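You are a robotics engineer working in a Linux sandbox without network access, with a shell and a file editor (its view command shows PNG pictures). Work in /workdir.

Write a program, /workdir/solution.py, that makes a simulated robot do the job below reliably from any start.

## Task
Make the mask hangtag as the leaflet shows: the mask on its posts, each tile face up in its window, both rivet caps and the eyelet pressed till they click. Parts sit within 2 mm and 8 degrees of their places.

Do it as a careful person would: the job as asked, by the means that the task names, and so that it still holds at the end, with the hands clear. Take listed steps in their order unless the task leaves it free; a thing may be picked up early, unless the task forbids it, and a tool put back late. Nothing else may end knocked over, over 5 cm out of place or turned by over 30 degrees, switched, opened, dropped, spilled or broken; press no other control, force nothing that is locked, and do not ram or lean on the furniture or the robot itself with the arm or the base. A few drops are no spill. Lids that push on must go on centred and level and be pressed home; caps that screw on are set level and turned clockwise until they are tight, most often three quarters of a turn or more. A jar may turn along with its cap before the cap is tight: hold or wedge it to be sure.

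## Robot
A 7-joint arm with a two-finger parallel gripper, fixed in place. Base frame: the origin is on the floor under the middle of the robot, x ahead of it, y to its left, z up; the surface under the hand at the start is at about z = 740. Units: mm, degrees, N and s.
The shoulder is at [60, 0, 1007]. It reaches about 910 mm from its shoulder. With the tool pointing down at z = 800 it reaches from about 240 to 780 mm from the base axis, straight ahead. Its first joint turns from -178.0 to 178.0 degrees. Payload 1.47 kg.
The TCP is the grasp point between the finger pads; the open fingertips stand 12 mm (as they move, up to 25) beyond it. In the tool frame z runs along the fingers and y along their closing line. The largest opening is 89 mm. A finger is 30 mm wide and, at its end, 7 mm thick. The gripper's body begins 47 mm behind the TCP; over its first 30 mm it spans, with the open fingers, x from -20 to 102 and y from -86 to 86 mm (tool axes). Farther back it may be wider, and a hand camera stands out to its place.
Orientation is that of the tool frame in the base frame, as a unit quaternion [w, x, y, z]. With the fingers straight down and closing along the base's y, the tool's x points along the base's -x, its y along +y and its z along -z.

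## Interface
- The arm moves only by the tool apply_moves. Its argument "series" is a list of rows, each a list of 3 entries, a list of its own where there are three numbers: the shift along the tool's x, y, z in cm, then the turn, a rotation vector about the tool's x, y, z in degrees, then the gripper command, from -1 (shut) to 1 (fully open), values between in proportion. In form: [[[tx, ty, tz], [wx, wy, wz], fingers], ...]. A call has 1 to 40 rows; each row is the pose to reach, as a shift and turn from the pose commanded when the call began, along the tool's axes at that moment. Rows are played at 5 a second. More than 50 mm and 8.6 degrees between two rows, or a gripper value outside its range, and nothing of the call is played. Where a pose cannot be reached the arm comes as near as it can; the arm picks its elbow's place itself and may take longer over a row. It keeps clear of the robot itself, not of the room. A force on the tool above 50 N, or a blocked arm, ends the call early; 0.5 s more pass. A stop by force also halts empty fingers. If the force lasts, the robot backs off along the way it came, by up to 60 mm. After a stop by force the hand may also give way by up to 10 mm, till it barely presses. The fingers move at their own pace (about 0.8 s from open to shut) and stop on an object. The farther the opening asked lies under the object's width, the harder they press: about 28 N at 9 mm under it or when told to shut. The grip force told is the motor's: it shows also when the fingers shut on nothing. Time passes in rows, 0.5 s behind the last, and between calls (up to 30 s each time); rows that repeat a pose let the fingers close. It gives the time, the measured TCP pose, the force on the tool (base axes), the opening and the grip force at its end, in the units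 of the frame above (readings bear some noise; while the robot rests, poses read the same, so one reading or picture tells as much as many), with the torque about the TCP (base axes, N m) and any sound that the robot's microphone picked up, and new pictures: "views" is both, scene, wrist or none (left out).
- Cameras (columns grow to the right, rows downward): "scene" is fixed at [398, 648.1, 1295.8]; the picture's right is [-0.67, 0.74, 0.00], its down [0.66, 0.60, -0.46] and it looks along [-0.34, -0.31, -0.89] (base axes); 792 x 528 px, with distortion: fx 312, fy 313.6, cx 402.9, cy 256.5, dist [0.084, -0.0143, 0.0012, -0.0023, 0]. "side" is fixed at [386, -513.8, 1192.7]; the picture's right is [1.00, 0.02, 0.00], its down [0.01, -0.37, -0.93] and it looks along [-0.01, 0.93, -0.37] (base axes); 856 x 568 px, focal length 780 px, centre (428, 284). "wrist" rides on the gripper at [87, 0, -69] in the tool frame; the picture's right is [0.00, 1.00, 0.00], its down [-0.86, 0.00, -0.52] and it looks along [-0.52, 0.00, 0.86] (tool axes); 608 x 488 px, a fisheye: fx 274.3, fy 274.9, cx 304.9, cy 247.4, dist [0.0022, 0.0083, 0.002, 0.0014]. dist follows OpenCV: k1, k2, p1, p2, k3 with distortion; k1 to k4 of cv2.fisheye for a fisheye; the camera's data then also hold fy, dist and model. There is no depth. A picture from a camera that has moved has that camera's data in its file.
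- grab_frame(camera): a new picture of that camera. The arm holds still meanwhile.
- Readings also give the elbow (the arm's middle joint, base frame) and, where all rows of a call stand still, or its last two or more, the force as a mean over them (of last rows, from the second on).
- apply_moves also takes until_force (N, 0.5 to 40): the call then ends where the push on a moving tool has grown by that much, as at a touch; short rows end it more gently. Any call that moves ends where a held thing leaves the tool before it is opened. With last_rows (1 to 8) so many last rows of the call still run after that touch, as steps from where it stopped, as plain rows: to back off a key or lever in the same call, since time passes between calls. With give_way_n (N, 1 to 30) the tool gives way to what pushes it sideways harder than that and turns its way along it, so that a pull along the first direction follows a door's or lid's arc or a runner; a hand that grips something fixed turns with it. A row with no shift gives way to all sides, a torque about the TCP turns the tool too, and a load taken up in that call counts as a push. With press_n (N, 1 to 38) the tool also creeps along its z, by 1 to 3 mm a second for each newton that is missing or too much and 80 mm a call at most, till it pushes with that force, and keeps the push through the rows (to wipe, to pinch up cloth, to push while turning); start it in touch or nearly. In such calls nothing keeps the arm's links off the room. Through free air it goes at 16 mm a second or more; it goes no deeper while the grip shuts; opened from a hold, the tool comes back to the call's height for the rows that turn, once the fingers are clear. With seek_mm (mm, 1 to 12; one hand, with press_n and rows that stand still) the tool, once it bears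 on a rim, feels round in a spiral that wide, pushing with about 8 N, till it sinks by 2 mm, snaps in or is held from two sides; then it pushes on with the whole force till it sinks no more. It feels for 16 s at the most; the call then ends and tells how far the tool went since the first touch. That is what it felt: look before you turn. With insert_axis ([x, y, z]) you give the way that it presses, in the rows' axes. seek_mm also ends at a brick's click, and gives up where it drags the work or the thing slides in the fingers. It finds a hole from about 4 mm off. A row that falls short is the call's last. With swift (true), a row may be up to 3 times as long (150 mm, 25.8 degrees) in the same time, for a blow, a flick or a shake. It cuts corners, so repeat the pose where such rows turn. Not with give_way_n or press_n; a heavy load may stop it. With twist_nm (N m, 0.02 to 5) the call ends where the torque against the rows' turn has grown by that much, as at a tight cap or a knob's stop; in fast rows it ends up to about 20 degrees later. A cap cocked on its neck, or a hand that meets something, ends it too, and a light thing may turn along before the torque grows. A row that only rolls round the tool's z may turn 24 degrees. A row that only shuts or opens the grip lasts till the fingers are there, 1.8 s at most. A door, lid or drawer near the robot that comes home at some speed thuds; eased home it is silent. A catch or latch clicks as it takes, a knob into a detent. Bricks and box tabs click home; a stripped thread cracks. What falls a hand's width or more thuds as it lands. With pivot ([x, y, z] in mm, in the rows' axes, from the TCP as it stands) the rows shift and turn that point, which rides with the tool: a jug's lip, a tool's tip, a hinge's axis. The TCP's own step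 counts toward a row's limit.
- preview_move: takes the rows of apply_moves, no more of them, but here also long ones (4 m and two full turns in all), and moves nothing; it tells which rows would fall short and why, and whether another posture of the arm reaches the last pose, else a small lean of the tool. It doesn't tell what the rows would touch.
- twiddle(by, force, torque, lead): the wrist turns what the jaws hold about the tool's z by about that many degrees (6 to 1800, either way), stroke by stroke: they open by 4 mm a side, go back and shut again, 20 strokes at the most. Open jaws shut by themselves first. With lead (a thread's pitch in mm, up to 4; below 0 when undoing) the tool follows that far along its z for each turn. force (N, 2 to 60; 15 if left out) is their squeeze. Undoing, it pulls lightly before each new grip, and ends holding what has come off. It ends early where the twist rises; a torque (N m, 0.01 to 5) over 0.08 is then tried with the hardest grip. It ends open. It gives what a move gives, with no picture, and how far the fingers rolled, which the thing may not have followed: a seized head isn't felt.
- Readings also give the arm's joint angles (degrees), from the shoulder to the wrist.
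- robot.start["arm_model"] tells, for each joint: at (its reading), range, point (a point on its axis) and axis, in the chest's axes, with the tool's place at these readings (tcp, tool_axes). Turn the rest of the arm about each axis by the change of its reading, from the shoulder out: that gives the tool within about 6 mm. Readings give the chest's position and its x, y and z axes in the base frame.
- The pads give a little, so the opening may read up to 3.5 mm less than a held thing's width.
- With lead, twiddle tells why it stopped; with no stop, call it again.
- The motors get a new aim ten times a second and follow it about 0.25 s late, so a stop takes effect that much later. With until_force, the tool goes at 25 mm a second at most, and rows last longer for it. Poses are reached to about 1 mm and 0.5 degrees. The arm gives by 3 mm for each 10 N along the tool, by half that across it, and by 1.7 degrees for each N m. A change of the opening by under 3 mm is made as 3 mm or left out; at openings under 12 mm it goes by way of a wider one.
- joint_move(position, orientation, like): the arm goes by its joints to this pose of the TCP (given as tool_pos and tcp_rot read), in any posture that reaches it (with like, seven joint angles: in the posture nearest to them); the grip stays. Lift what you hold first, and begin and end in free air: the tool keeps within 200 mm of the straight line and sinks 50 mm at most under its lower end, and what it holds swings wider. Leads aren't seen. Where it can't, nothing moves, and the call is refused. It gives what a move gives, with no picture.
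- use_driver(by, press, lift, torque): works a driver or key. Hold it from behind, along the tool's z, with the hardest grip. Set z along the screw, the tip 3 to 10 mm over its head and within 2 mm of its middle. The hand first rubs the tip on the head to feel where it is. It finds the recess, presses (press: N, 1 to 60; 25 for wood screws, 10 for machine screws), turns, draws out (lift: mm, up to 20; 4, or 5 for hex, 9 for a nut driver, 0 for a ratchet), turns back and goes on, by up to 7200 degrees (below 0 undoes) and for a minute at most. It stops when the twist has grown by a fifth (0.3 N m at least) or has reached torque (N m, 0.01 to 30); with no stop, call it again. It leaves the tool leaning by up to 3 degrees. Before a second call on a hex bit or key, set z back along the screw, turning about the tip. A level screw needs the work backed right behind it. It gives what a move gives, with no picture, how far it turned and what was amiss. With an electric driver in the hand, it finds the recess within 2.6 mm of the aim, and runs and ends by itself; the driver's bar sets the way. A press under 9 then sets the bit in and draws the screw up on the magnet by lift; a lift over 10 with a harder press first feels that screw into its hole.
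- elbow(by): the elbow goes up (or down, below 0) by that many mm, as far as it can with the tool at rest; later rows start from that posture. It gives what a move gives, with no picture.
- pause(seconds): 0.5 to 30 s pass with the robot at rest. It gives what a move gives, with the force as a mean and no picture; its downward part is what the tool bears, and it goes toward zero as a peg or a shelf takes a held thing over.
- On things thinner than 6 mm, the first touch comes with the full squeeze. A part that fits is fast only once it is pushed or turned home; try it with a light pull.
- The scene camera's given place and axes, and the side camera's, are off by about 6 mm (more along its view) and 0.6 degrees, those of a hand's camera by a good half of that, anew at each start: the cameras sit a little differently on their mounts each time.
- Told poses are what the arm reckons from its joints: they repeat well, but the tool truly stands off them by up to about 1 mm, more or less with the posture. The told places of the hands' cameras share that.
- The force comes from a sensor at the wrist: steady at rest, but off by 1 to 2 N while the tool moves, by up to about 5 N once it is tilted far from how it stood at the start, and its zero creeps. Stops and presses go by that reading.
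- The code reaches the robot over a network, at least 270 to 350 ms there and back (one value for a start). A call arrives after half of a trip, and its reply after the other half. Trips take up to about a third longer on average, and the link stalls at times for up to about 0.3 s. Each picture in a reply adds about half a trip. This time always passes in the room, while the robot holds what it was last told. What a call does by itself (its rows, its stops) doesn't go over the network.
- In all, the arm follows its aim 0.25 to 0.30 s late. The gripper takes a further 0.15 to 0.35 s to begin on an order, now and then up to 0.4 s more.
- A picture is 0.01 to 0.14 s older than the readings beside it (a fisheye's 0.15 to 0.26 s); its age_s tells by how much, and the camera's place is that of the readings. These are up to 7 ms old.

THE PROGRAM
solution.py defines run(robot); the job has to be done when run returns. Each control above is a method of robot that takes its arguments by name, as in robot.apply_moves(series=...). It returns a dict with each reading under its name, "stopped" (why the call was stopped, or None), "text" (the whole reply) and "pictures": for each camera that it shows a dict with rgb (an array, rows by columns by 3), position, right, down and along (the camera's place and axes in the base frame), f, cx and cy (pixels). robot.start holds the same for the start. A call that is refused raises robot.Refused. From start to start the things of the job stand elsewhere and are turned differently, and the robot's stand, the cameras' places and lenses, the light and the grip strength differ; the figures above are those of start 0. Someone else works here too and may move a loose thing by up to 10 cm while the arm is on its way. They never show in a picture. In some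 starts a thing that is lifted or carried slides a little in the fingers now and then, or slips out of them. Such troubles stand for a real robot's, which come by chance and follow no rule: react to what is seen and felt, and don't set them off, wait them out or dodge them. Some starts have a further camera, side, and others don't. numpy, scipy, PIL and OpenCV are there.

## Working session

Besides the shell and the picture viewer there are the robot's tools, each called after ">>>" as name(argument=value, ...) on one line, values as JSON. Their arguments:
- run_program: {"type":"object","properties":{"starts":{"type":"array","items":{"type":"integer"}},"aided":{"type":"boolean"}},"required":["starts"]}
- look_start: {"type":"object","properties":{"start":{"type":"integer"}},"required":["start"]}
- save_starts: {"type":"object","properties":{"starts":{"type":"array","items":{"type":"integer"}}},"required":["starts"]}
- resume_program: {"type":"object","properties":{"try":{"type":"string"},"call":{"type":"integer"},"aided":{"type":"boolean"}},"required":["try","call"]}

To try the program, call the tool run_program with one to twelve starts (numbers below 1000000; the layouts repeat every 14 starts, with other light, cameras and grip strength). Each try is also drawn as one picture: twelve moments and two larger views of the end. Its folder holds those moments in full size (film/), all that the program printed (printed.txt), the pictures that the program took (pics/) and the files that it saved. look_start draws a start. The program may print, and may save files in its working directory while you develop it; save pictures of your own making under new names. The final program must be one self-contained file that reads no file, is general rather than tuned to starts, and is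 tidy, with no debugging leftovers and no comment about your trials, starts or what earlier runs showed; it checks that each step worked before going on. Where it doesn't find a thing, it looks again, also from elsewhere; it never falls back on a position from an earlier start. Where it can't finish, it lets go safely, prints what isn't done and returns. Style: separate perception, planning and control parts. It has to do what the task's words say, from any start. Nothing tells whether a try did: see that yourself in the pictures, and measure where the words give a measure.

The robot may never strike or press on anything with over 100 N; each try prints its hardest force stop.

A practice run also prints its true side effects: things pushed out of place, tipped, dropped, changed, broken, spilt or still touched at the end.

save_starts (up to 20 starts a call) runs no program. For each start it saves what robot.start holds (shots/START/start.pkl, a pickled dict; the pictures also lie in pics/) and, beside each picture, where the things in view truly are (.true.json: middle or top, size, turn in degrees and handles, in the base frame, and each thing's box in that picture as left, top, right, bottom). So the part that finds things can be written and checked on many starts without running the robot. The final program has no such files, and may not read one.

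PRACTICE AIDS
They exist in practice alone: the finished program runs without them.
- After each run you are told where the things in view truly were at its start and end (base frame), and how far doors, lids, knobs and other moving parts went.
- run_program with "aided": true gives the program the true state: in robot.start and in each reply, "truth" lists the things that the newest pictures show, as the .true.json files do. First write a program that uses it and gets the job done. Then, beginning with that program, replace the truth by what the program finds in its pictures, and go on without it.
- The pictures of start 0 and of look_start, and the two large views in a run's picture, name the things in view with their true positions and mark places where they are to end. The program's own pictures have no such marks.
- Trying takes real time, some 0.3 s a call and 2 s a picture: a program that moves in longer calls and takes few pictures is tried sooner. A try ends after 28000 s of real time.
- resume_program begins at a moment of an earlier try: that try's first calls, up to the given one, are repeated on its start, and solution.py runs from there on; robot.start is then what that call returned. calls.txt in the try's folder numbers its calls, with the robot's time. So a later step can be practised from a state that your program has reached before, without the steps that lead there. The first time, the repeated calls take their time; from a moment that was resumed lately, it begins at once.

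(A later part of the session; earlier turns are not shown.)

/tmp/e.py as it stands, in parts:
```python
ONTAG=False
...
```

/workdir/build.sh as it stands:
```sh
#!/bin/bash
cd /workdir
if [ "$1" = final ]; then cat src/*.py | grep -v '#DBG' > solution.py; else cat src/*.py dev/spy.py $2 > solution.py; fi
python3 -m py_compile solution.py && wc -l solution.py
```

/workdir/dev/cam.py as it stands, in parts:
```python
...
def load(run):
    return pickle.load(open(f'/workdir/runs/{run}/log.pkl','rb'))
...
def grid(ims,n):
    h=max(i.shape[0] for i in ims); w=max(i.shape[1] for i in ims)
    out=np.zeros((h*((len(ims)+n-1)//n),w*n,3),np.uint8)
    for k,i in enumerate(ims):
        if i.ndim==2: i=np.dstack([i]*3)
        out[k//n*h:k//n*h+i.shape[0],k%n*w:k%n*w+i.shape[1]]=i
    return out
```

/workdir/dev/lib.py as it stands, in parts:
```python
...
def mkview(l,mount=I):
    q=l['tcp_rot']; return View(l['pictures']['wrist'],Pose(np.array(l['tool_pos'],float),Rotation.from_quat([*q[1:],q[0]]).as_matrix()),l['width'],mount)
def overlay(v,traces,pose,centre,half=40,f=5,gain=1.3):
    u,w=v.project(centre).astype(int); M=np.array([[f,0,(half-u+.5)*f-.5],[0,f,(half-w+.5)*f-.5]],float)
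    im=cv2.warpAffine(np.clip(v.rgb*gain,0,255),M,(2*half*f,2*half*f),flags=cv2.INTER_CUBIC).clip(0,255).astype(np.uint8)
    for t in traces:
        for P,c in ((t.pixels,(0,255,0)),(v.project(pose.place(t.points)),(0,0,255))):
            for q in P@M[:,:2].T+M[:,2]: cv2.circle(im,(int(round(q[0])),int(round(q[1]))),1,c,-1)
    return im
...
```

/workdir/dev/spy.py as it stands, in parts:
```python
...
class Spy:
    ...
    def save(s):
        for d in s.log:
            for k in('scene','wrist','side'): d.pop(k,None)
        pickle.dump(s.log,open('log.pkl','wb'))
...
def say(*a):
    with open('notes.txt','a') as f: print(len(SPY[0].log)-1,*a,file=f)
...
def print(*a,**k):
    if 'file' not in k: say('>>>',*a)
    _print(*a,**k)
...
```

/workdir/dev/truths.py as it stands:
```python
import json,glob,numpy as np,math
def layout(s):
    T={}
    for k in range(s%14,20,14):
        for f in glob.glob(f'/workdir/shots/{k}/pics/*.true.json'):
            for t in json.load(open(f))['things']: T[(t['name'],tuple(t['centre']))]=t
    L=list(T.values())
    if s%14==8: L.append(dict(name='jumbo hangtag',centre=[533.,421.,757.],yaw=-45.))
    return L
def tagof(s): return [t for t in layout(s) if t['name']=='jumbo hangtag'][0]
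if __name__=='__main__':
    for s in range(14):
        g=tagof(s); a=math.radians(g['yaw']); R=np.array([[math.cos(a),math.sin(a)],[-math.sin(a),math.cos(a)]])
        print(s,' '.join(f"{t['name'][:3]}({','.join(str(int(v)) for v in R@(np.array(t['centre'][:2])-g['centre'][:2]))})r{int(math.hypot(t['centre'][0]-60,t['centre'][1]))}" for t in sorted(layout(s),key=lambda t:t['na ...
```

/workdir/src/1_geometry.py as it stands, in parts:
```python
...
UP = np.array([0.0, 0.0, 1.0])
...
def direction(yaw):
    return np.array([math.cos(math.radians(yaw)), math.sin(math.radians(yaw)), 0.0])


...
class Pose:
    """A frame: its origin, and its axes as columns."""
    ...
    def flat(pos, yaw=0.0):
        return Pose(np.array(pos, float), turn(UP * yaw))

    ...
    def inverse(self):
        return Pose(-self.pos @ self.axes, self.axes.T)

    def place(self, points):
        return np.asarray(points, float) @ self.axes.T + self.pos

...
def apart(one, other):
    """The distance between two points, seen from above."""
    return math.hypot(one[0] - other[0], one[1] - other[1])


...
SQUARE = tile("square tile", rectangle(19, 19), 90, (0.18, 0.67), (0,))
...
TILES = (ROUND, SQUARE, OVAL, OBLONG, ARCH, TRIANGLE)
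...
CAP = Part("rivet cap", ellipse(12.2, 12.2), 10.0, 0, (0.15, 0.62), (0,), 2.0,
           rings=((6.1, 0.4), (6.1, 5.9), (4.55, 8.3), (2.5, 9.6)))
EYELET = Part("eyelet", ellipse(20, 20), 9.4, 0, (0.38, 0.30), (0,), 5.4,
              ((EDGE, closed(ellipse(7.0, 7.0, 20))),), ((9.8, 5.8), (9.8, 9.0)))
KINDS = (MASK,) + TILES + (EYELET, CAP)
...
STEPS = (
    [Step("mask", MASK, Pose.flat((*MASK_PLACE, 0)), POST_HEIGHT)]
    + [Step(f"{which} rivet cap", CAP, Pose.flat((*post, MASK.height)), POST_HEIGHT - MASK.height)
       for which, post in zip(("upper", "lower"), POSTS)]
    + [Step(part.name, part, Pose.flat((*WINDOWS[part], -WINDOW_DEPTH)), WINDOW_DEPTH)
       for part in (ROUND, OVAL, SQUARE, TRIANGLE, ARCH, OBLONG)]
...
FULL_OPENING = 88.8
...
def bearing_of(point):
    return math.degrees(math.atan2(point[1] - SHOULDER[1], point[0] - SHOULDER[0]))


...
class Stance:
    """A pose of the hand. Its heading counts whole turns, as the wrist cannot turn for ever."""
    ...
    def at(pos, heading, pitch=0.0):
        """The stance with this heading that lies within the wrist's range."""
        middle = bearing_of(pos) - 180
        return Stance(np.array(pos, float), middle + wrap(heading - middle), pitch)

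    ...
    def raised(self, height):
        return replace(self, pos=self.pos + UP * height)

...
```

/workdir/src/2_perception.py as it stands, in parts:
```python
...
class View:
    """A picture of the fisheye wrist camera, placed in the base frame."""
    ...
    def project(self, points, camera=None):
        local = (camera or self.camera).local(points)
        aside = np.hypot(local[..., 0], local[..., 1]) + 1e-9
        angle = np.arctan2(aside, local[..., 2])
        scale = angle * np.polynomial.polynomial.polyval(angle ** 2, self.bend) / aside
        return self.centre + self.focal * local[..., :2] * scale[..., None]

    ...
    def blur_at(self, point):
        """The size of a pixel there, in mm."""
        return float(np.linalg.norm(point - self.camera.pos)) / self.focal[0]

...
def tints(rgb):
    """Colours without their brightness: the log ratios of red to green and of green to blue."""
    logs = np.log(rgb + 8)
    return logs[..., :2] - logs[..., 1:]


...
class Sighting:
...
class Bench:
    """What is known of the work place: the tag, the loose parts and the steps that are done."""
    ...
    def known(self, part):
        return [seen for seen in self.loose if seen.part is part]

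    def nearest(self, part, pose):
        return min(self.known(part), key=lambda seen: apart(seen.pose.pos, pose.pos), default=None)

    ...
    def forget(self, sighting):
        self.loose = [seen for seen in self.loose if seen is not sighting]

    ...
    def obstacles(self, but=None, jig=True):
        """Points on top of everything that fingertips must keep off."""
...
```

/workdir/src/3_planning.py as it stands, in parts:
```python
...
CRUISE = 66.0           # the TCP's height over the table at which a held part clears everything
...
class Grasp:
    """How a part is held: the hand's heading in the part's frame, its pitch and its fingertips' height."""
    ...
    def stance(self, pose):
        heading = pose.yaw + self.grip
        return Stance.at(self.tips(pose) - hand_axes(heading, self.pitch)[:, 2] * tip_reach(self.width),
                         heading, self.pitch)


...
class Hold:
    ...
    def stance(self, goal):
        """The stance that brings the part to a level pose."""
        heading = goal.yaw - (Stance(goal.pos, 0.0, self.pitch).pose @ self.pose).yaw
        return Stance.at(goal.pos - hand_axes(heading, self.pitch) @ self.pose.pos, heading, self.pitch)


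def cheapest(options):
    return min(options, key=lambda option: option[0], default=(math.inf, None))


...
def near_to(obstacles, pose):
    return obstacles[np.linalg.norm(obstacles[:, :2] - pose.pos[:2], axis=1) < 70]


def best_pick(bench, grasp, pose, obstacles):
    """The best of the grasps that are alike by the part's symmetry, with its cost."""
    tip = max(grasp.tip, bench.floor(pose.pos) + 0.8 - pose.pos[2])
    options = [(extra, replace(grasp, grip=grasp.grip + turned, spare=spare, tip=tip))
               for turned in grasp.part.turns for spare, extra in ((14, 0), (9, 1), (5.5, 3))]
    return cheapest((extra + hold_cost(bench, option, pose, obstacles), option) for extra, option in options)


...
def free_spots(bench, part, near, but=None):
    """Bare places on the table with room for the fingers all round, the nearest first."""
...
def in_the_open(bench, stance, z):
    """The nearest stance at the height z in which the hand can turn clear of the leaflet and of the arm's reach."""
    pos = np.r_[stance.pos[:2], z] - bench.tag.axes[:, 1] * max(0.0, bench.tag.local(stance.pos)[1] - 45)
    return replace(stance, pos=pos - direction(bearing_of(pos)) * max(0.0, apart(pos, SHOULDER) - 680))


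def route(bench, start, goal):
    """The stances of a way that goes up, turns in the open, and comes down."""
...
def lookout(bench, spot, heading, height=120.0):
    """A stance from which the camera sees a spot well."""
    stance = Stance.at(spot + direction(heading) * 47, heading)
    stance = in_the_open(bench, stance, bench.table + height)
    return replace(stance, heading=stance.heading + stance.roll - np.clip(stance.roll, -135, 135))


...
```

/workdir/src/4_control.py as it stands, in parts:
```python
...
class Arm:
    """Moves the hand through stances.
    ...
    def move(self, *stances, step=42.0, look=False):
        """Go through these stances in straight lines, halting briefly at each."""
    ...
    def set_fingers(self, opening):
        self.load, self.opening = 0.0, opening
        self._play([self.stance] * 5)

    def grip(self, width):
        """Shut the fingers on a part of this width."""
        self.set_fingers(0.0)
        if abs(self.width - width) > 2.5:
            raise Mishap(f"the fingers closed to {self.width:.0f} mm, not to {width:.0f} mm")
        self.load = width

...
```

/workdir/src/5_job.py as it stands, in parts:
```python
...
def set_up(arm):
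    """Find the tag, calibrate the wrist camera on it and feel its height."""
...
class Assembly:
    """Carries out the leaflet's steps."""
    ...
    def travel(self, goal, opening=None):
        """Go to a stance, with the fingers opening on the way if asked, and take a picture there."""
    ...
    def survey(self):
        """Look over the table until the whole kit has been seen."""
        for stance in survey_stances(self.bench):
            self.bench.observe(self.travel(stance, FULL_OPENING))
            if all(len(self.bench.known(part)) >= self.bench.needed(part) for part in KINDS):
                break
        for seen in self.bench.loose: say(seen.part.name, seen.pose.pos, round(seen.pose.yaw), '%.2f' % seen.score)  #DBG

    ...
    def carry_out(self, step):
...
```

View /workdir/runs/013_start22/film.png

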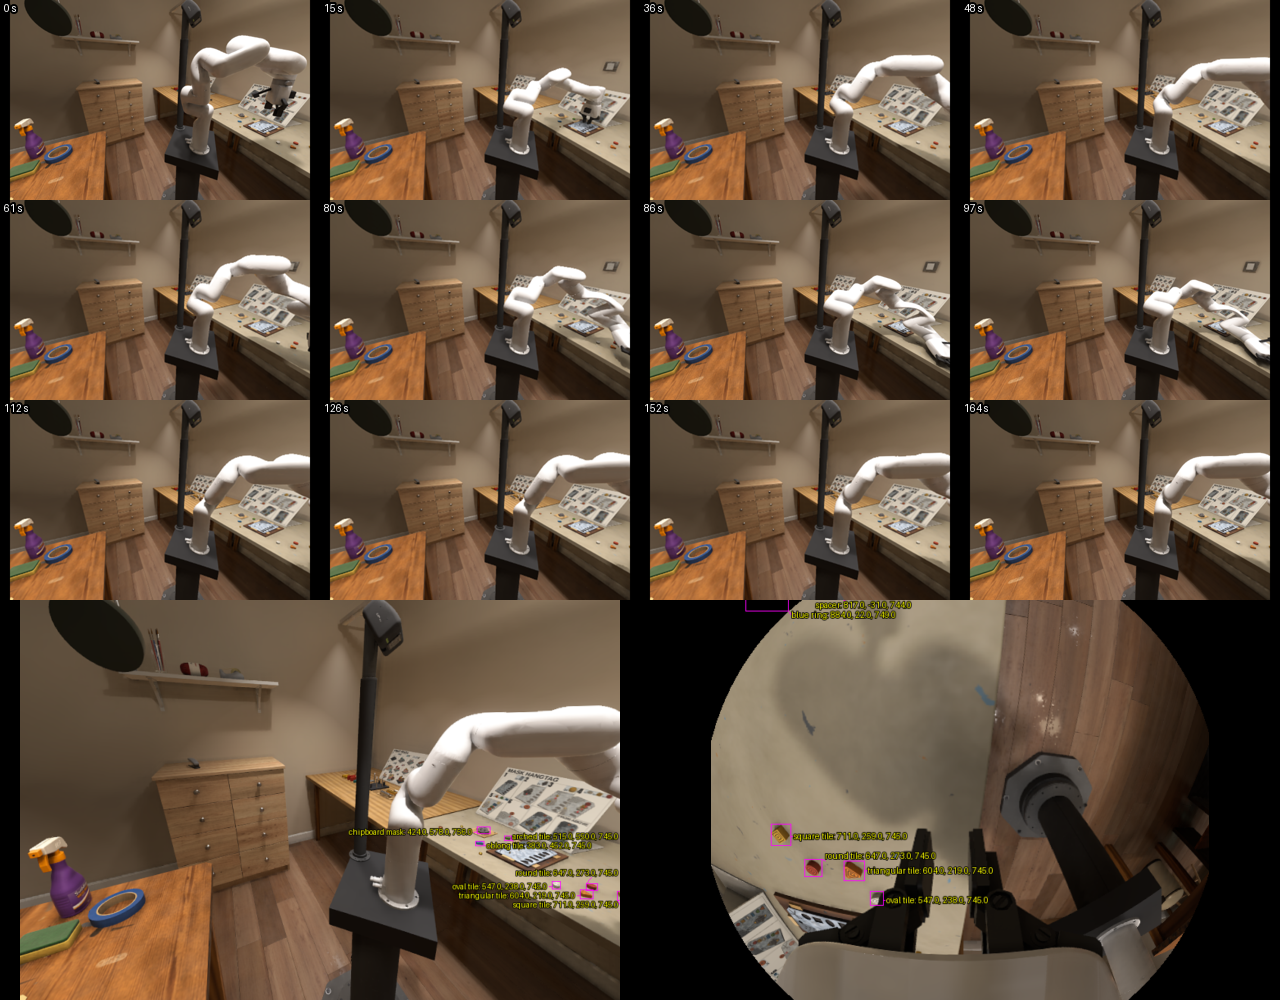

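```bash
cd /workdir; cat > dev/e8.py <<'E'
def work(robot):
    arm=Arm(robot); w=Assembly(arm,set_up(arm)); b=w.bench; w.survey()
    rng=np.random.default_rng(int(abs(robot.start['joint angles'][0])*1000+robot.start['pictures']['wrist']['f']*100))
    ontag=ONTAG
    if ontag:
        for s in STEPS[:2]+STEPS[3:4]: w.carry_out(s)
    def true(part,near):
        ts=[t for t in arm.reply.get('truth',[]) if part.name in t['name']]
        return min(ts,key=lambda t:apart(t['centre'],near),default=None)
    def looks(part,near,label):
        robot.tag=''
        w.travel(lookout(b,near,bearing_of(near)-180),FULL_OPENING); t=true(part,near)
        if t is None or t['centre'][2]<700: return None
        c=np.array(t['centre'],float); robot.tag='case %s|%s'%(part.name,label)
        rolls=(-105,0,105) if arm.stance.roll<0 else (105,0,-105)
        for r in rolls:
            w.travel(in_the_open(b,Stance.at(c,bearing_of(c)-180-r),b.table+CRUISE))
        robot.tag=''; t=true(part,c) or t; say(part.name,label,t['centre'],t['tilt']); return t
    def drop(spot,pitch,height,roll):
        h=bearing_of(spot)-180-roll
        s=Stance.at(spot+UP*(25*math.cos(math.radians(pitch))+15*abs(math.sin(math.radians(pitch)))+height),h,pitch)
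        up=Stance.at(np.r_[spot[:2],b.table+80],h); arm.move(*route(b,arm.stance,up),step=30)
        arm.move(replace(up,pitch=pitch)); arm.move(s); arm.set_fingers(arm.width+14); arm.move(replace(up,pitch=pitch),up); return h
    for step in STEPS[1:]:
        part=step.part
        if step in b.done or not b.known(part): continue
        try:
            seen=b.nearest(part,b.tag); b.forget(seen); obst=near_to(b.obstacles(),seen.pose)
            c,g=cheapest(best_pick(b,Grasp(part,grip,0,1.0),seen.pose,obst) for grip in rng.permutation(part.grips)[:1])
            if c==math.inf: continue
            s=g.stance(seen.pose); s=replace(s,pos=s.pos-direction(s.heading)*6)
            w.travel(s.raised(45),g.opening); arm.move(s); arm.grip(g.width)
            if ontag:
                spot=b.tag.place((rng.uniform(-65,65),rng.uniform(-115,40),0))
                drop(spot,rng.choice([0,-20,-40,-50]),18,rng.choice([-70,70])); t=looks(part,spot,'tag')
            else:
                spot=next(free_spots(b,part,b.tag.place((rng.choice([-230,230]),-110,0)))); roll=rng.choice([-75,75])
                h=drop(spot,-60,9,roll); t=looks(part,spot,'one')
                if t is None: continue
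                c=np.array(t['centre'],float); c[2]=b.table
                s=Stance.at(c+UP*26.5-direction(h)*6,h); w.travel(s.raised(45),45.0); arm.move(s); arm.set_fingers(0.0)
                drop(spot,-62,rng.uniform(10,30),roll); t=looks(part,spot,'two')
            if t: b.loose.append(Sighting(part if part is not CAP else SQUARE,Pose.flat([*t['centre'][:2],t['centre'][2]-2]),0) if False else Sighting(replace(part,name='junk'),Pose.flat([*t['centre'][:2],t['centre'][2]-2]),0))
        except Mishap as m: say(m); arm.load=0
E
(echo "ONTAG=False"; cat dev/e8.py) > /tmp/e.py; ./build.sh dev /tmp/e.py
```

```text
1580 solution.py
```

>>> run_program(starts=[44,46,48,53], aided=true)

```text
start 44: the program ran to its end; ended at 682 s after 233 calls; force stops 0; side effects: none; picture: runs/014_start44/film.png
truly, at the start (base frame, mm): chipboard mask middle [323.0, 546.0, 756.0], turned -41.0 degrees; round tile middle [543.0, 295.0, 745.0], turned 61.0 degrees; square tile middle [478.0, 99.0, 745.0], turned 126.0 degrees; oval tile middle [450.0, 226.0, 745.0], turned -54.0 degrees; oblong tile middle [619.0, 123.0, 745.0], turned -129.0 degrees; arched tile middle [701.0, 101.0, 745.0], turned 15.0 degrees; triangular tile middle [488.0, 284.0, 745.0], turned -112.0 degrees; rivet cap middle [400.0, 583.0, 745.0], turned -180.0 degrees; rivet cap middle [251.0, 624.0, 745.0], turned -12.0 degrees; eyelet middle [225.0, 430.0, 745.0], turned 149.0 degrees; jumbo hangtag middle [428.0, 386.0, 757.0], turned -45.0 degrees; hangtag leaflet middle [574.0, 644.0, 873.0], turned -56.0 degrees
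truly, at the end (base frame, mm): chipboard mask middle [323.0, 546.0, 756.0], turned -41.0 degrees; round tile middle [525.0, 163.0, 745.0], turned -57.0 degrees; square tile middle [551.0, 139.0, 745.0], turned -93.0 degrees; oval tile middle [199.0, 516.0, 745.0], turned 102.0 degrees; oblong tile middle [481.0, 113.0, 745.0], turned 10.0 degrees; arched tile middle [541.0, 114.0, 745.0], turned 51.0 degrees; triangular tile middle [155.0, 511.0, 745.0], turned -81.0 degrees; rivet cap middle [161.0, 489.0, 745.0], turned -164.0 degrees; rivet cap middle [335.0, 440.0, 746.0], turned -150.0 degrees; eyelet middle [237.0, 453.0, 747.0], turned -6.0 degrees; jumbo hangtag middle [428.0, 386.0, 757.0], turned -45.0 degrees; hangtag leaflet middle [574.0, 644.0, 873.0], turned -56.0 degrees

start 46: the program ran to its end; ended at 552 s after 185 calls; force stops 1, the hardest at 50 N; side effects: none; picture: runs/014_start46/film.png
truly, at the start (base frame, mm): chipboard mask middle [329.0, 473.0, 756.0], turned -44.0 degrees; round tile middle [256.0, 339.0, 745.0], turned 74.0 degrees; square tile middle [559.0, 29.0, 745.0], turned -178.0 degrees; oval tile middle [550.0, 262.0, 745.0], turned -138.0 degrees; oblong tile middle [676.0, 47.0, 745.0], turned 40.0 degrees; arched tile middle [480.0, 195.0, 745.0], turned 142.0 degrees; triangular tile middle [576.0, 81.0, 745.0], turned 82.0 degrees; rivet cap middle [206.0, 286.0, 745.0], turned -103.0 degrees; rivet cap middle [260.0, 396.0, 745.0], turned 147.0 degrees; eyelet middle [349.0, 408.0, 745.0], turned 97.0 degrees; jumbo hangtag middle [428.0, 315.0, 757.0], turned -45.0 degrees; hangtag leaflet middle [549.0, 519.0, 873.0], turned -47.0 degrees
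truly, at the end (base frame, mm): chipboard mask middle [329.0, 473.0, 756.0], turned -44.0 degrees; round tile middle [205.0, 369.0, 745.0], turned 89.0 degrees; square tile middle [507.0, 108.0, 745.0], turned -95.0 degrees; oval tile middle [183.0, 395.0, 745.0], turned -176.0 degrees; oblong tile middle [151.0, 455.0, 745.0], turned 103.0 degrees; arched tile middle [117.0, 402.0, 745.0], turned -108.0 degrees; triangular tile middle [526.0, 35.0, 745.0], turned 81.0 degrees; rivet cap middle [562.0, 132.0, 745.0], turned 128.0 degrees; rivet cap middle [196.0, 421.0, 746.0], turned 82.0 degrees; eyelet middle [349.0, 408.0, 745.0], turned 97.0 degrees; jumbo hangtag middle [428.0, 315.0, 757.0], turned -45.0 degrees; hangtag leaflet middle [549.0, 519.0, 873.0], turned -47.0 degrees

start 48: the program ran to its end; ended at 806 s after 259 calls; force stops 0; side effects: none; picture: runs/014_start48/film.png
truly, at the start (base frame, mm): chipboard mask middle [285.0, 654.0, 756.0], turned -35.0 degrees; round tile middle [243.0, 499.0, 745.0], turned -159.0 degrees; square tile middle [548.0, 403.0, 745.0], turned 79.0 degrees; oval tile middle [602.0, 233.0, 745.0], turned -58.0 degrees; oblong tile middle [634.0, 393.0, 745.0], turned -6.0 degrees; arched tile middle [474.0, 376.0, 745.0], turned -6.0 degrees; triangular tile middle [450.0, 277.0, 745.0], turned 58.0 degrees; rivet cap middle [554.0, 501.0, 745.0], turned -60.0 degrees; rivet cap middle [180.0, 450.0, 745.0], turned -55.0 degrees; eyelet middle [277.0, 380.0, 745.0], turned -96.0 degrees; jumbo hangtag middle [392.0, 492.0, 757.0], turned -45.0 degrees; spacer middle [675.0, 39.0, 744.0], turned -45.0 degrees
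truly, at the end (base frame, mm): chipboard mask middle [285.0, 654.0, 756.0], turned -35.0 degrees; round tile middle [190.0, 572.0, 745.0], turned -156.0 degrees; square tile middle [536.0, 367.0, 745.0], turned 111.0 degrees; oval tile middle [106.0, 581.0, 748.0], turned 158.0 degrees; oblong tile middle [257.0, 524.0, 745.0], turned -175.0 degrees; arched tile middle [469.0, 197.0, 745.0], turned -20.0 degrees; triangular tile middle [182.0, 626.0, 745.0], turned 3.0 degrees; rivet cap middle [510.0, 251.0, 746.0], turned -30.0 degrees; rivet cap middle [497.0, 235.0, 746.0], turned 41.0 degrees; eyelet middle [460.0, 328.0, 747.0], turned 134.0 degrees; jumbo hangtag middle [392.0, 492.0, 757.0], turned -45.0 degrees; spacer middle [675.0, 39.0, 744.0], turned -45.0 degrees; blue ring middle [742.0, 92.0, 749.0], turned -45.0 degrees; green ring middle [806.0, 156.0, 749.0], turned -45.0 degrees; spacer middle [721.0, -7.0, 744.0], turned -45.0 degrees

start 53: the program ran to its end; ended at 535 s after 177 calls; force stops 0; side effects: none; picture: runs/014_start53/film.png
truly, at the start (base frame, mm): chipboard mask middle [283.0, 580.0, 756.0], turned -45.0 degrees; round tile middle [433.0, 215.0, 745.0], turned 101.0 degrees; square tile middle [503.0, 385.0, 745.0], turned -32.0 degrees; oval tile middle [625.0, 214.0, 745.0], turned -154.0 degrees; oblong tile middle [549.0, 211.0, 745.0], turned -88.0 degrees; arched tile middle [316.0, 506.0, 745.0], turned -19.0 degrees; triangular tile middle [551.0, 125.0, 745.0], turned -14.0 degrees; rivet cap middle [255.0, 443.0, 745.0], turned 30.0 degrees; rivet cap middle [154.0, 646.0, 745.0], turned -73.0 degrees; eyelet middle [165.0, 699.0, 745.0], turned 40.0 degrees; jumbo hangtag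 middle [392.0, 421.0, 757.0], turned -45.0 degrees
truly, at the end (base frame, mm): chipboard mask middle [283.0, 580.0, 756.0], turned -45.0 degrees; round tile middle [486.0, 213.0, 751.0], turned -162.0 degrees; square tile middle [188.0, 509.0, 745.0], turned -8.0 degrees; oval tile middle [384.0, 256.0, 748.0], turned -171.0 degrees; oblong tile middle [525.0, 173.0, 745.0], turned 154.0 degrees; arched tile middle [212.0, 512.0, 745.0], turned -16.0 degrees; triangular tile middle [414.0, 198.0, 751.0], turned 9.0 degrees; rivet cap middle [468.0, 150.0, 746.0], turned 1.0 degrees; rivet cap middle [154.0, 646.0, 745.0], turned -73.0 degrees; eyelet middle [165.0, 699.0, 745.0], turned 40.0 degrees; spacer middle [675.0, -32.0, 744.0], turned -45.0 degrees; blue ring middle [742.0, 22.0, 749.0], turned -45.0 degrees; jumbo hangtag middle [392.0, 421.0, 757.0], turned -45.0 degrees; green ring middle [806.0, 85.0, 749.0], turned -45.0 degrees; spacer middle [721.0, -77.0, 744.0], turned -45.0 degrees; screw handle middle [813.0, -49.0, 767.0], turned -45.0 degrees
```

```bash
cd /workdir; for d in runs/014*; do echo $d; grep -E " one | two |closed|slipped|reach" $d/notes.txt | grep -v "\['stopped" | sed 's/\[.*\]//' | cut -d' ' -f2- | tr '\n' ';'; echo; done; (echo "ONTAG=True"; cat dev/e8.py) > /tmp/e.py; ./build.sh dev /tmp/e.py; df -h /workdir | tail -1
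```

```text
runs/014_start44
rivet cap one  90;rivet cap two  180;it slipped out of the fingers;round tile one  0;round tile two  180;oval tile one  0;oval tile two  0;square tile one  0;triangular tile one  0;arched tile one  0;arched tile two  180;oblong tile one  90;oblong tile two  0;eyelet one  46;eyelet two  47;
runs/014_start46
rivet cap one  180;rivet cap two  90;it slipped out of the fingers;round tile one  0;round tile two  0;oval tile one  0;square tile one  0;square tile two  0;the fingers closed to 0 mm, not to 22 mm;arched tile one  0;arched tile two  0;oblong tile one  180;oblong tile two  180;
runs/014_start48
rivet cap one  90;rivet cap two  151;rivet cap one  180;rivet cap two  90;round tile one  0;round tile two  0;oval tile one  90;oval tile two  90;square tile one  0;square tile two  180;triangular tile one  0;triangular tile two  0;arched tile one  180;arched tile two  0;oblong tile one  0;eyelet one  0;eyelet two  46;
runs/014_start53
rivet cap one  90;rivet cap two  90;round tile one  0;round tile two  90;oval tile one  180;square tile one  0;square tile two  0;triangular tile one  0;triangular tile two  90;arched tile one  0;     14.1;a pose was out of reach;     33.9;a pose was out of reach;
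1580 solution.py
/dev/vda        252G  4.0G   78G   5% /
```

>>> run_program(starts=[43,47,55], aided=true)

```text
start 43: the program ran to its end; ended at 354 s after 127 calls; force stops 0; side effects: none; picture: runs/015_start43/film.png
truly, at the start (base frame, mm): chipboard mask middle [246.0, 624.0, 756.0], turned -40.0 degrees; round tile middle [433.0, 330.0, 745.0], turned -129.0 degrees; square tile middle [528.0, 287.0, 745.0], turned -116.0 degrees; oval tile middle [537.0, 375.0, 745.0], turned 36.0 degrees; oblong tile middle [214.0, 344.0, 745.0], turned -114.0 degrees; arched tile middle [262.0, 515.0, 745.0], turned -82.0 degrees; triangular tile middle [343.0, 203.0, 745.0], turned -96.0 degrees; rivet cap middle [388.0, 319.0, 745.0], turned -125.0 degrees; rivet cap middle [285.0, 716.0, 745.0], turned 1.0 degrees; eyelet middle [183.0, 535.0, 745.0], turned 137.0 degrees; jumbo hangtag middle [357.0, 456.0, 757.0], turned -45.0 degrees
truly, at the end (base frame, mm): chipboard mask middle [313.0, 441.0, 757.0], turned -45.0 degrees; round tile middle [421.0, 472.0, 757.0], turned -114.0 degrees; square tile middle [382.0, 459.0, 760.0], turned 32.0 degrees; oval tile middle [368.0, 379.0, 759.0], turned -56.0 degrees; oblong tile middle [227.0, 279.0, 745.0], turned -114.0 degrees; arched tile middle [373.0, 459.0, 771.0], turned -144.0 degrees; triangular tile middle [395.0, 481.0, 760.0], turned 65.0 degrees; rivet cap middle [334.0, 462.0, 764.0], turned 39.0 degrees; rivet cap middle [285.0, 716.0, 745.0], turned 1.0 degrees; eyelet middle [275.0, 491.0, 749.0], turned -93.0 degrees; jumbo hangtag middle [357.0, 457.0, 757.0], turned -45.0 degrees; hangtag leaflet middle [637.0, 569.0, 873.0], turned -30.0 degrees

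start 47: the program ran to its end; ended at 416 s after 147 calls; force stops 0; side effects: none; picture: runs/015_start47/film.png
truly, at the start (base frame, mm): chipboard mask middle [351.0, 495.0, 756.0], turned -47.0 degrees; round tile middle [319.0, 406.0, 745.0], turned -128.0 degrees; square tile middle [597.0, 316.0, 745.0], turned 112.0 degrees; oval tile middle [548.0, 186.0, 745.0], turned 139.0 degrees; oblong tile middle [747.0, 96.0, 745.0], turned -117.0 degrees; arched tile middle [454.0, 114.0, 745.0], turned 129.0 degrees; triangular tile middle [630.0, 222.0, 745.0], turned 42.0 degrees; rivet cap middle [432.0, 479.0, 745.0], turned 29.0 degrees; rivet cap middle [288.0, 356.0, 745.0], turned -2.0 degrees; eyelet middle [288.0, 438.0, 745.0], turned 68.0 degrees; jumbo hangtag middle [463.0, 350.0, 757.0], turned -45.0 degrees
truly, at the end (base frame, mm): chipboard mask middle [420.0, 334.0, 757.0], turned -45.0 degrees; round tile middle [528.0, 365.0, 757.0], turned 172.0 degrees; square tile middle [476.0, 311.0, 760.0], turned -45.0 degrees; oval tile middle [412.0, 299.0, 763.0], turned 57.0 degrees; oblong tile middle [474.0, 384.0, 760.0], turned 21.0 degrees; arched tile middle [519.0, 336.0, 760.0], turned -73.0 degrees; triangular tile middle [364.0, 328.0, 760.0], turned -22.0 degrees; rivet cap middle [440.0, 355.0, 764.0], turned -91.0 degrees; rivet cap middle [434.0, 287.0, 760.0], turned -17.0 degrees; eyelet middle [506.0, 257.0, 745.0], turned 6.0 degrees; jumbo hangtag middle [463.0, 350.0, 757.0], turned -45.0 degrees; hangtag leaflet middle [722.0, 533.0, 873.0], turned -43.0 degrees; spacer middle [746.0, -102.0, 744.0], turned -45.0 degrees; blue ring middle [813.0, -49.0, 749.0], turned -45.0 degrees; green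 ring middle [877.0, 14.0, 749.0], turned -45.0 degrees

start 55: the program ran to its end; ended at 347 s after 125 calls; force stops 0; side effects: none; picture: runs/015_start55/film.png
truly, at the start (base frame, mm): chipboard mask middle [560.0, 310.0, 756.0], turned -90.0 degrees; round tile middle [484.0, -93.0, 745.0], turned -100.0 degrees; square tile middle [640.0, -255.0, 745.0], turned -46.0 degrees; oval tile middle [338.0, -10.0, 745.0], turned -177.0 degrees; oblong tile middle [642.0, 31.0, 745.0], turned -173.0 degrees; arched tile middle [340.0, -79.0, 745.0], turned -169.0 degrees; triangular tile middle [499.0, -5.0, 745.0], turned 165.0 degrees; rivet cap middle [375.0, 256.0, 745.0], turned -83.0 degrees; rivet cap middle [548.0, -3.0, 745.0], turned -8.0 degrees; eyelet middle [478.0, 253.0, 745.0], turned 168.0 degrees; jumbo hangtag middle [525.0, 120.0, 757.0], turned -90.0 degrees
truly, at the end (base frame, mm): chipboard mask middle [483.0, 141.0, 757.0], turned -90.0 degrees; round tile middle [581.0, 85.0, 757.0], turned -70.0 degrees; square tile middle [466.0, 88.0, 763.0], turned 152.0 degrees; oval tile middle [495.0, 34.0, 748.0], turned -158.0 degrees; oblong tile middle [642.0, 31.0, 745.0], turned -173.0 degrees; arched tile middle [340.0, -79.0, 745.0], turned -169.0 degrees; triangular tile middle [487.0, 182.0, 758.0], turned 21.0 degrees; rivet cap middle [526.0, 86.0, 758.0], turned 56.0 degrees; rivet cap middle [512.0, 140.0, 764.0], turned 158.0 degrees; eyelet middle [413.0, 91.0, 754.0], turned -47.0 degrees; jumbo hangtag middle [525.0, 120.0, 757.0], turned -90.0 degrees; hangtag leaflet middle [806.0, 0.0, 873.0], turned -99.0 degrees
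```

```bash
cd /workdir/dev; cat >> lib.py <<'E'
def cases(prefixes):
    for pre in prefixes:
        for d in sorted(glob.glob('/workdir/runs/%s*'%pre)):
            r=d.split('/')[-1]; L=load(r); mp,ma,tp,ty=L[0]['cal']; m=Pose(mp,ma); tag=Pose.flat(tp,ty); cur=[]
            for k,l in enumerate(L+[{}]):
                if l.get('tag','').startswith('case'):
                    if l['pictures']: cur.append(l)
                elif cur:
                    name,label=cur[0]['tag'][5:].split('|'); part=[p for p in KINDS if p.name==name][0]
                    ts=[t for c in cur for t in c['truth'] if name in t['name']]
                    if ts and len(cur)==3:
                        t=min(ts,key=lambda t:apart(t['centre'],cur[-1]['tool_pos']))
                        yield dict(run=r,call=k,part=part,label=label,truth=t,tag=tag,views=[mkview(c,m) for c in cur],all=cur[-1]['truth'])
                    cur=[]
E
cat > t12.py <<'E'
from lib import *
C=list(cases(['014','015']))
for c in C:
    for v in c['views']: v.picture={k:x for k,x in v.picture.items()}
pickle.dump([dict(c,part=c['part'].name,tag=(c['tag'].pos,c['tag'].axes),views=[(v.picture,v.tool.pos,v.tool.axes,v.opening,(v.told.inverse()@v.camera).pos,(v.told.inverse()@v.camera).axes) for v in c['views']]) for c in C],open('/tmp/cases.pkl','wb'))
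print(len(C))
ims=[]
for k,c in enumerate(C):
    if c['truth']['tilt']>3 and (c['label']=='tag' or c['part'] is not CAP):
        for v in c['views']:
            im=overlay(v,[],I,np.array(c['truth']['centre']),half=32,f=2,gain=1.15); cv2.putText(im,'%d:%d'%(k,c['truth']['tilt']),(2,12),0,.45,(255,0,0),1); ims.append(im)
save('a1.png',grid(ims,12))
E
python3 t12.py
```

```text
69
```

View /workdir/v/a1.png

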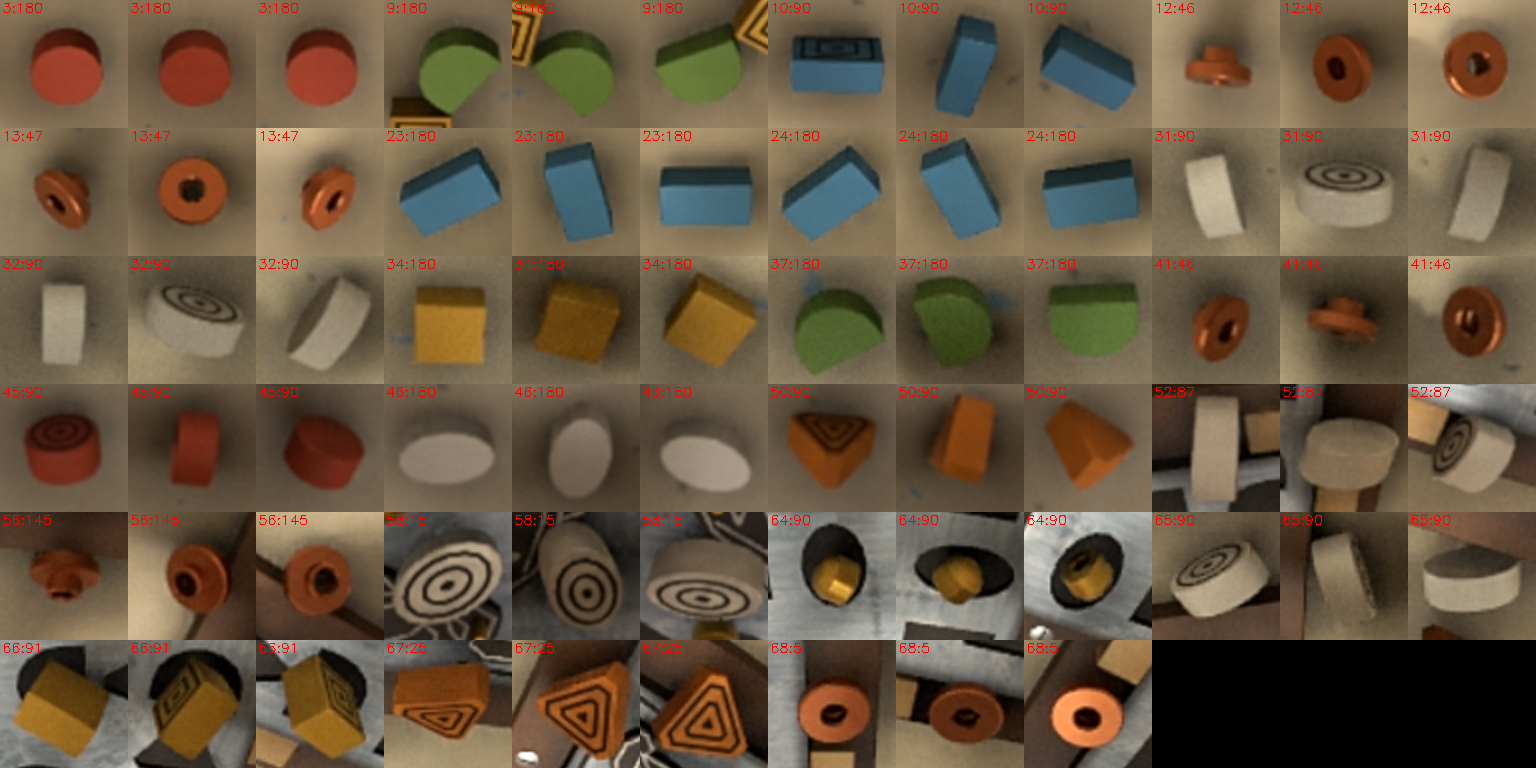

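```bash
cd /workdir/dev; cat >> lib.py <<'E'
def load_cases(f='/tmp/cases.pkl'):
    out=[]
    for c in pickle.load(open(f,'rb')):
        c['part']=[p for p in KINDS if p.name==c['part']][0]; c['tag']=Pose(*c['tag'])
        c['views']=[View(p,Pose(a,b),o,Pose(m,n)) for p,a,b,o,m,n in c['views']]; out.append(c)
    return out
def ground_of(c):
    L=load(c['run']); mp,ma,tp,ty=L[0]['cal']
    return Bench(c['tag'],[mkview(l,Pose(mp,ma)) for l in L[1:5] if l['pictures']]).ground
E
cat > t13.py <<'E'
from lib import *
C=load_cases(); G={}
for c in C:
    if c['run'] not in G: G[c['run']]=ground_of(c)
pickle.dump(G,open('/tmp/grounds.pkl','wb')); print(G)
import matplotlib; matplotlib.use('Agg'); import matplotlib.pyplot as plt
fig,ax=plt.subplots(2,4,figsize=(16,8)); ax=ax.ravel()
for a,part in zip(ax,TILES+(CAP,EYELET)):
    for c in C:
        if c['part'] is not part: continue
        for v in c['views']:
            p=v.project(np.array(c['truth']['centre'],float)); sm=tints(cv2.GaussianBlur(v.rgb,(0,0),0.8))-G[c['run']]
            yy,xx=np.mgrid[:488,:608]; r=np.hypot(xx-p[0],yy-p[1])*v.blur_at(np.array(c['truth']['centre'],float))
            o=sm[(r>part.radius+5)&(r<part.radius+12)][::12]; a.plot(*o.T,'.',ms=1,c='k')
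            i=sm[r<(4.5 if part is CAP else 6)][::3]; a.plot(*i.T,'.',ms=1,c='r',zorder=3)
    a.plot(*part.tint,'b+',ms=15,zorder=4); a.set_title(part.name); a.set_xlim(-.9,1); a.set_ylim(-.7,1.4); a.grid()
plt.tight_layout(); plt.savefig('/workdir/v/a1.png',dpi=80)
E
python3 t13.py
```

```text
{'014_start44': array([0.12, 0.23], dtype=float32), '014_start46': array([0.12, 0.26], dtype=float32), '014_start48': array([0.09, 0.23], dtype=float32), '014_start53': array([0.12, 0.21], dtype=float32), '015_start43': array([0.13, 0.25], dtype=float32), '015_start47': array([0.14, 0.25], dtype=float32), '015_start55': array([0.11, 0.24], dtype=float32)}Traceback (most recent call last):
  File "/workdir/dev/t13.py", line 6, in <module>
    import matplotlib; matplotlib.use('Agg'); import matplotlib.pyplot as plt
    ^^^^^^^^^^^^^^^^^
ModuleNotFoundError: No module named 'matplotlib'
```

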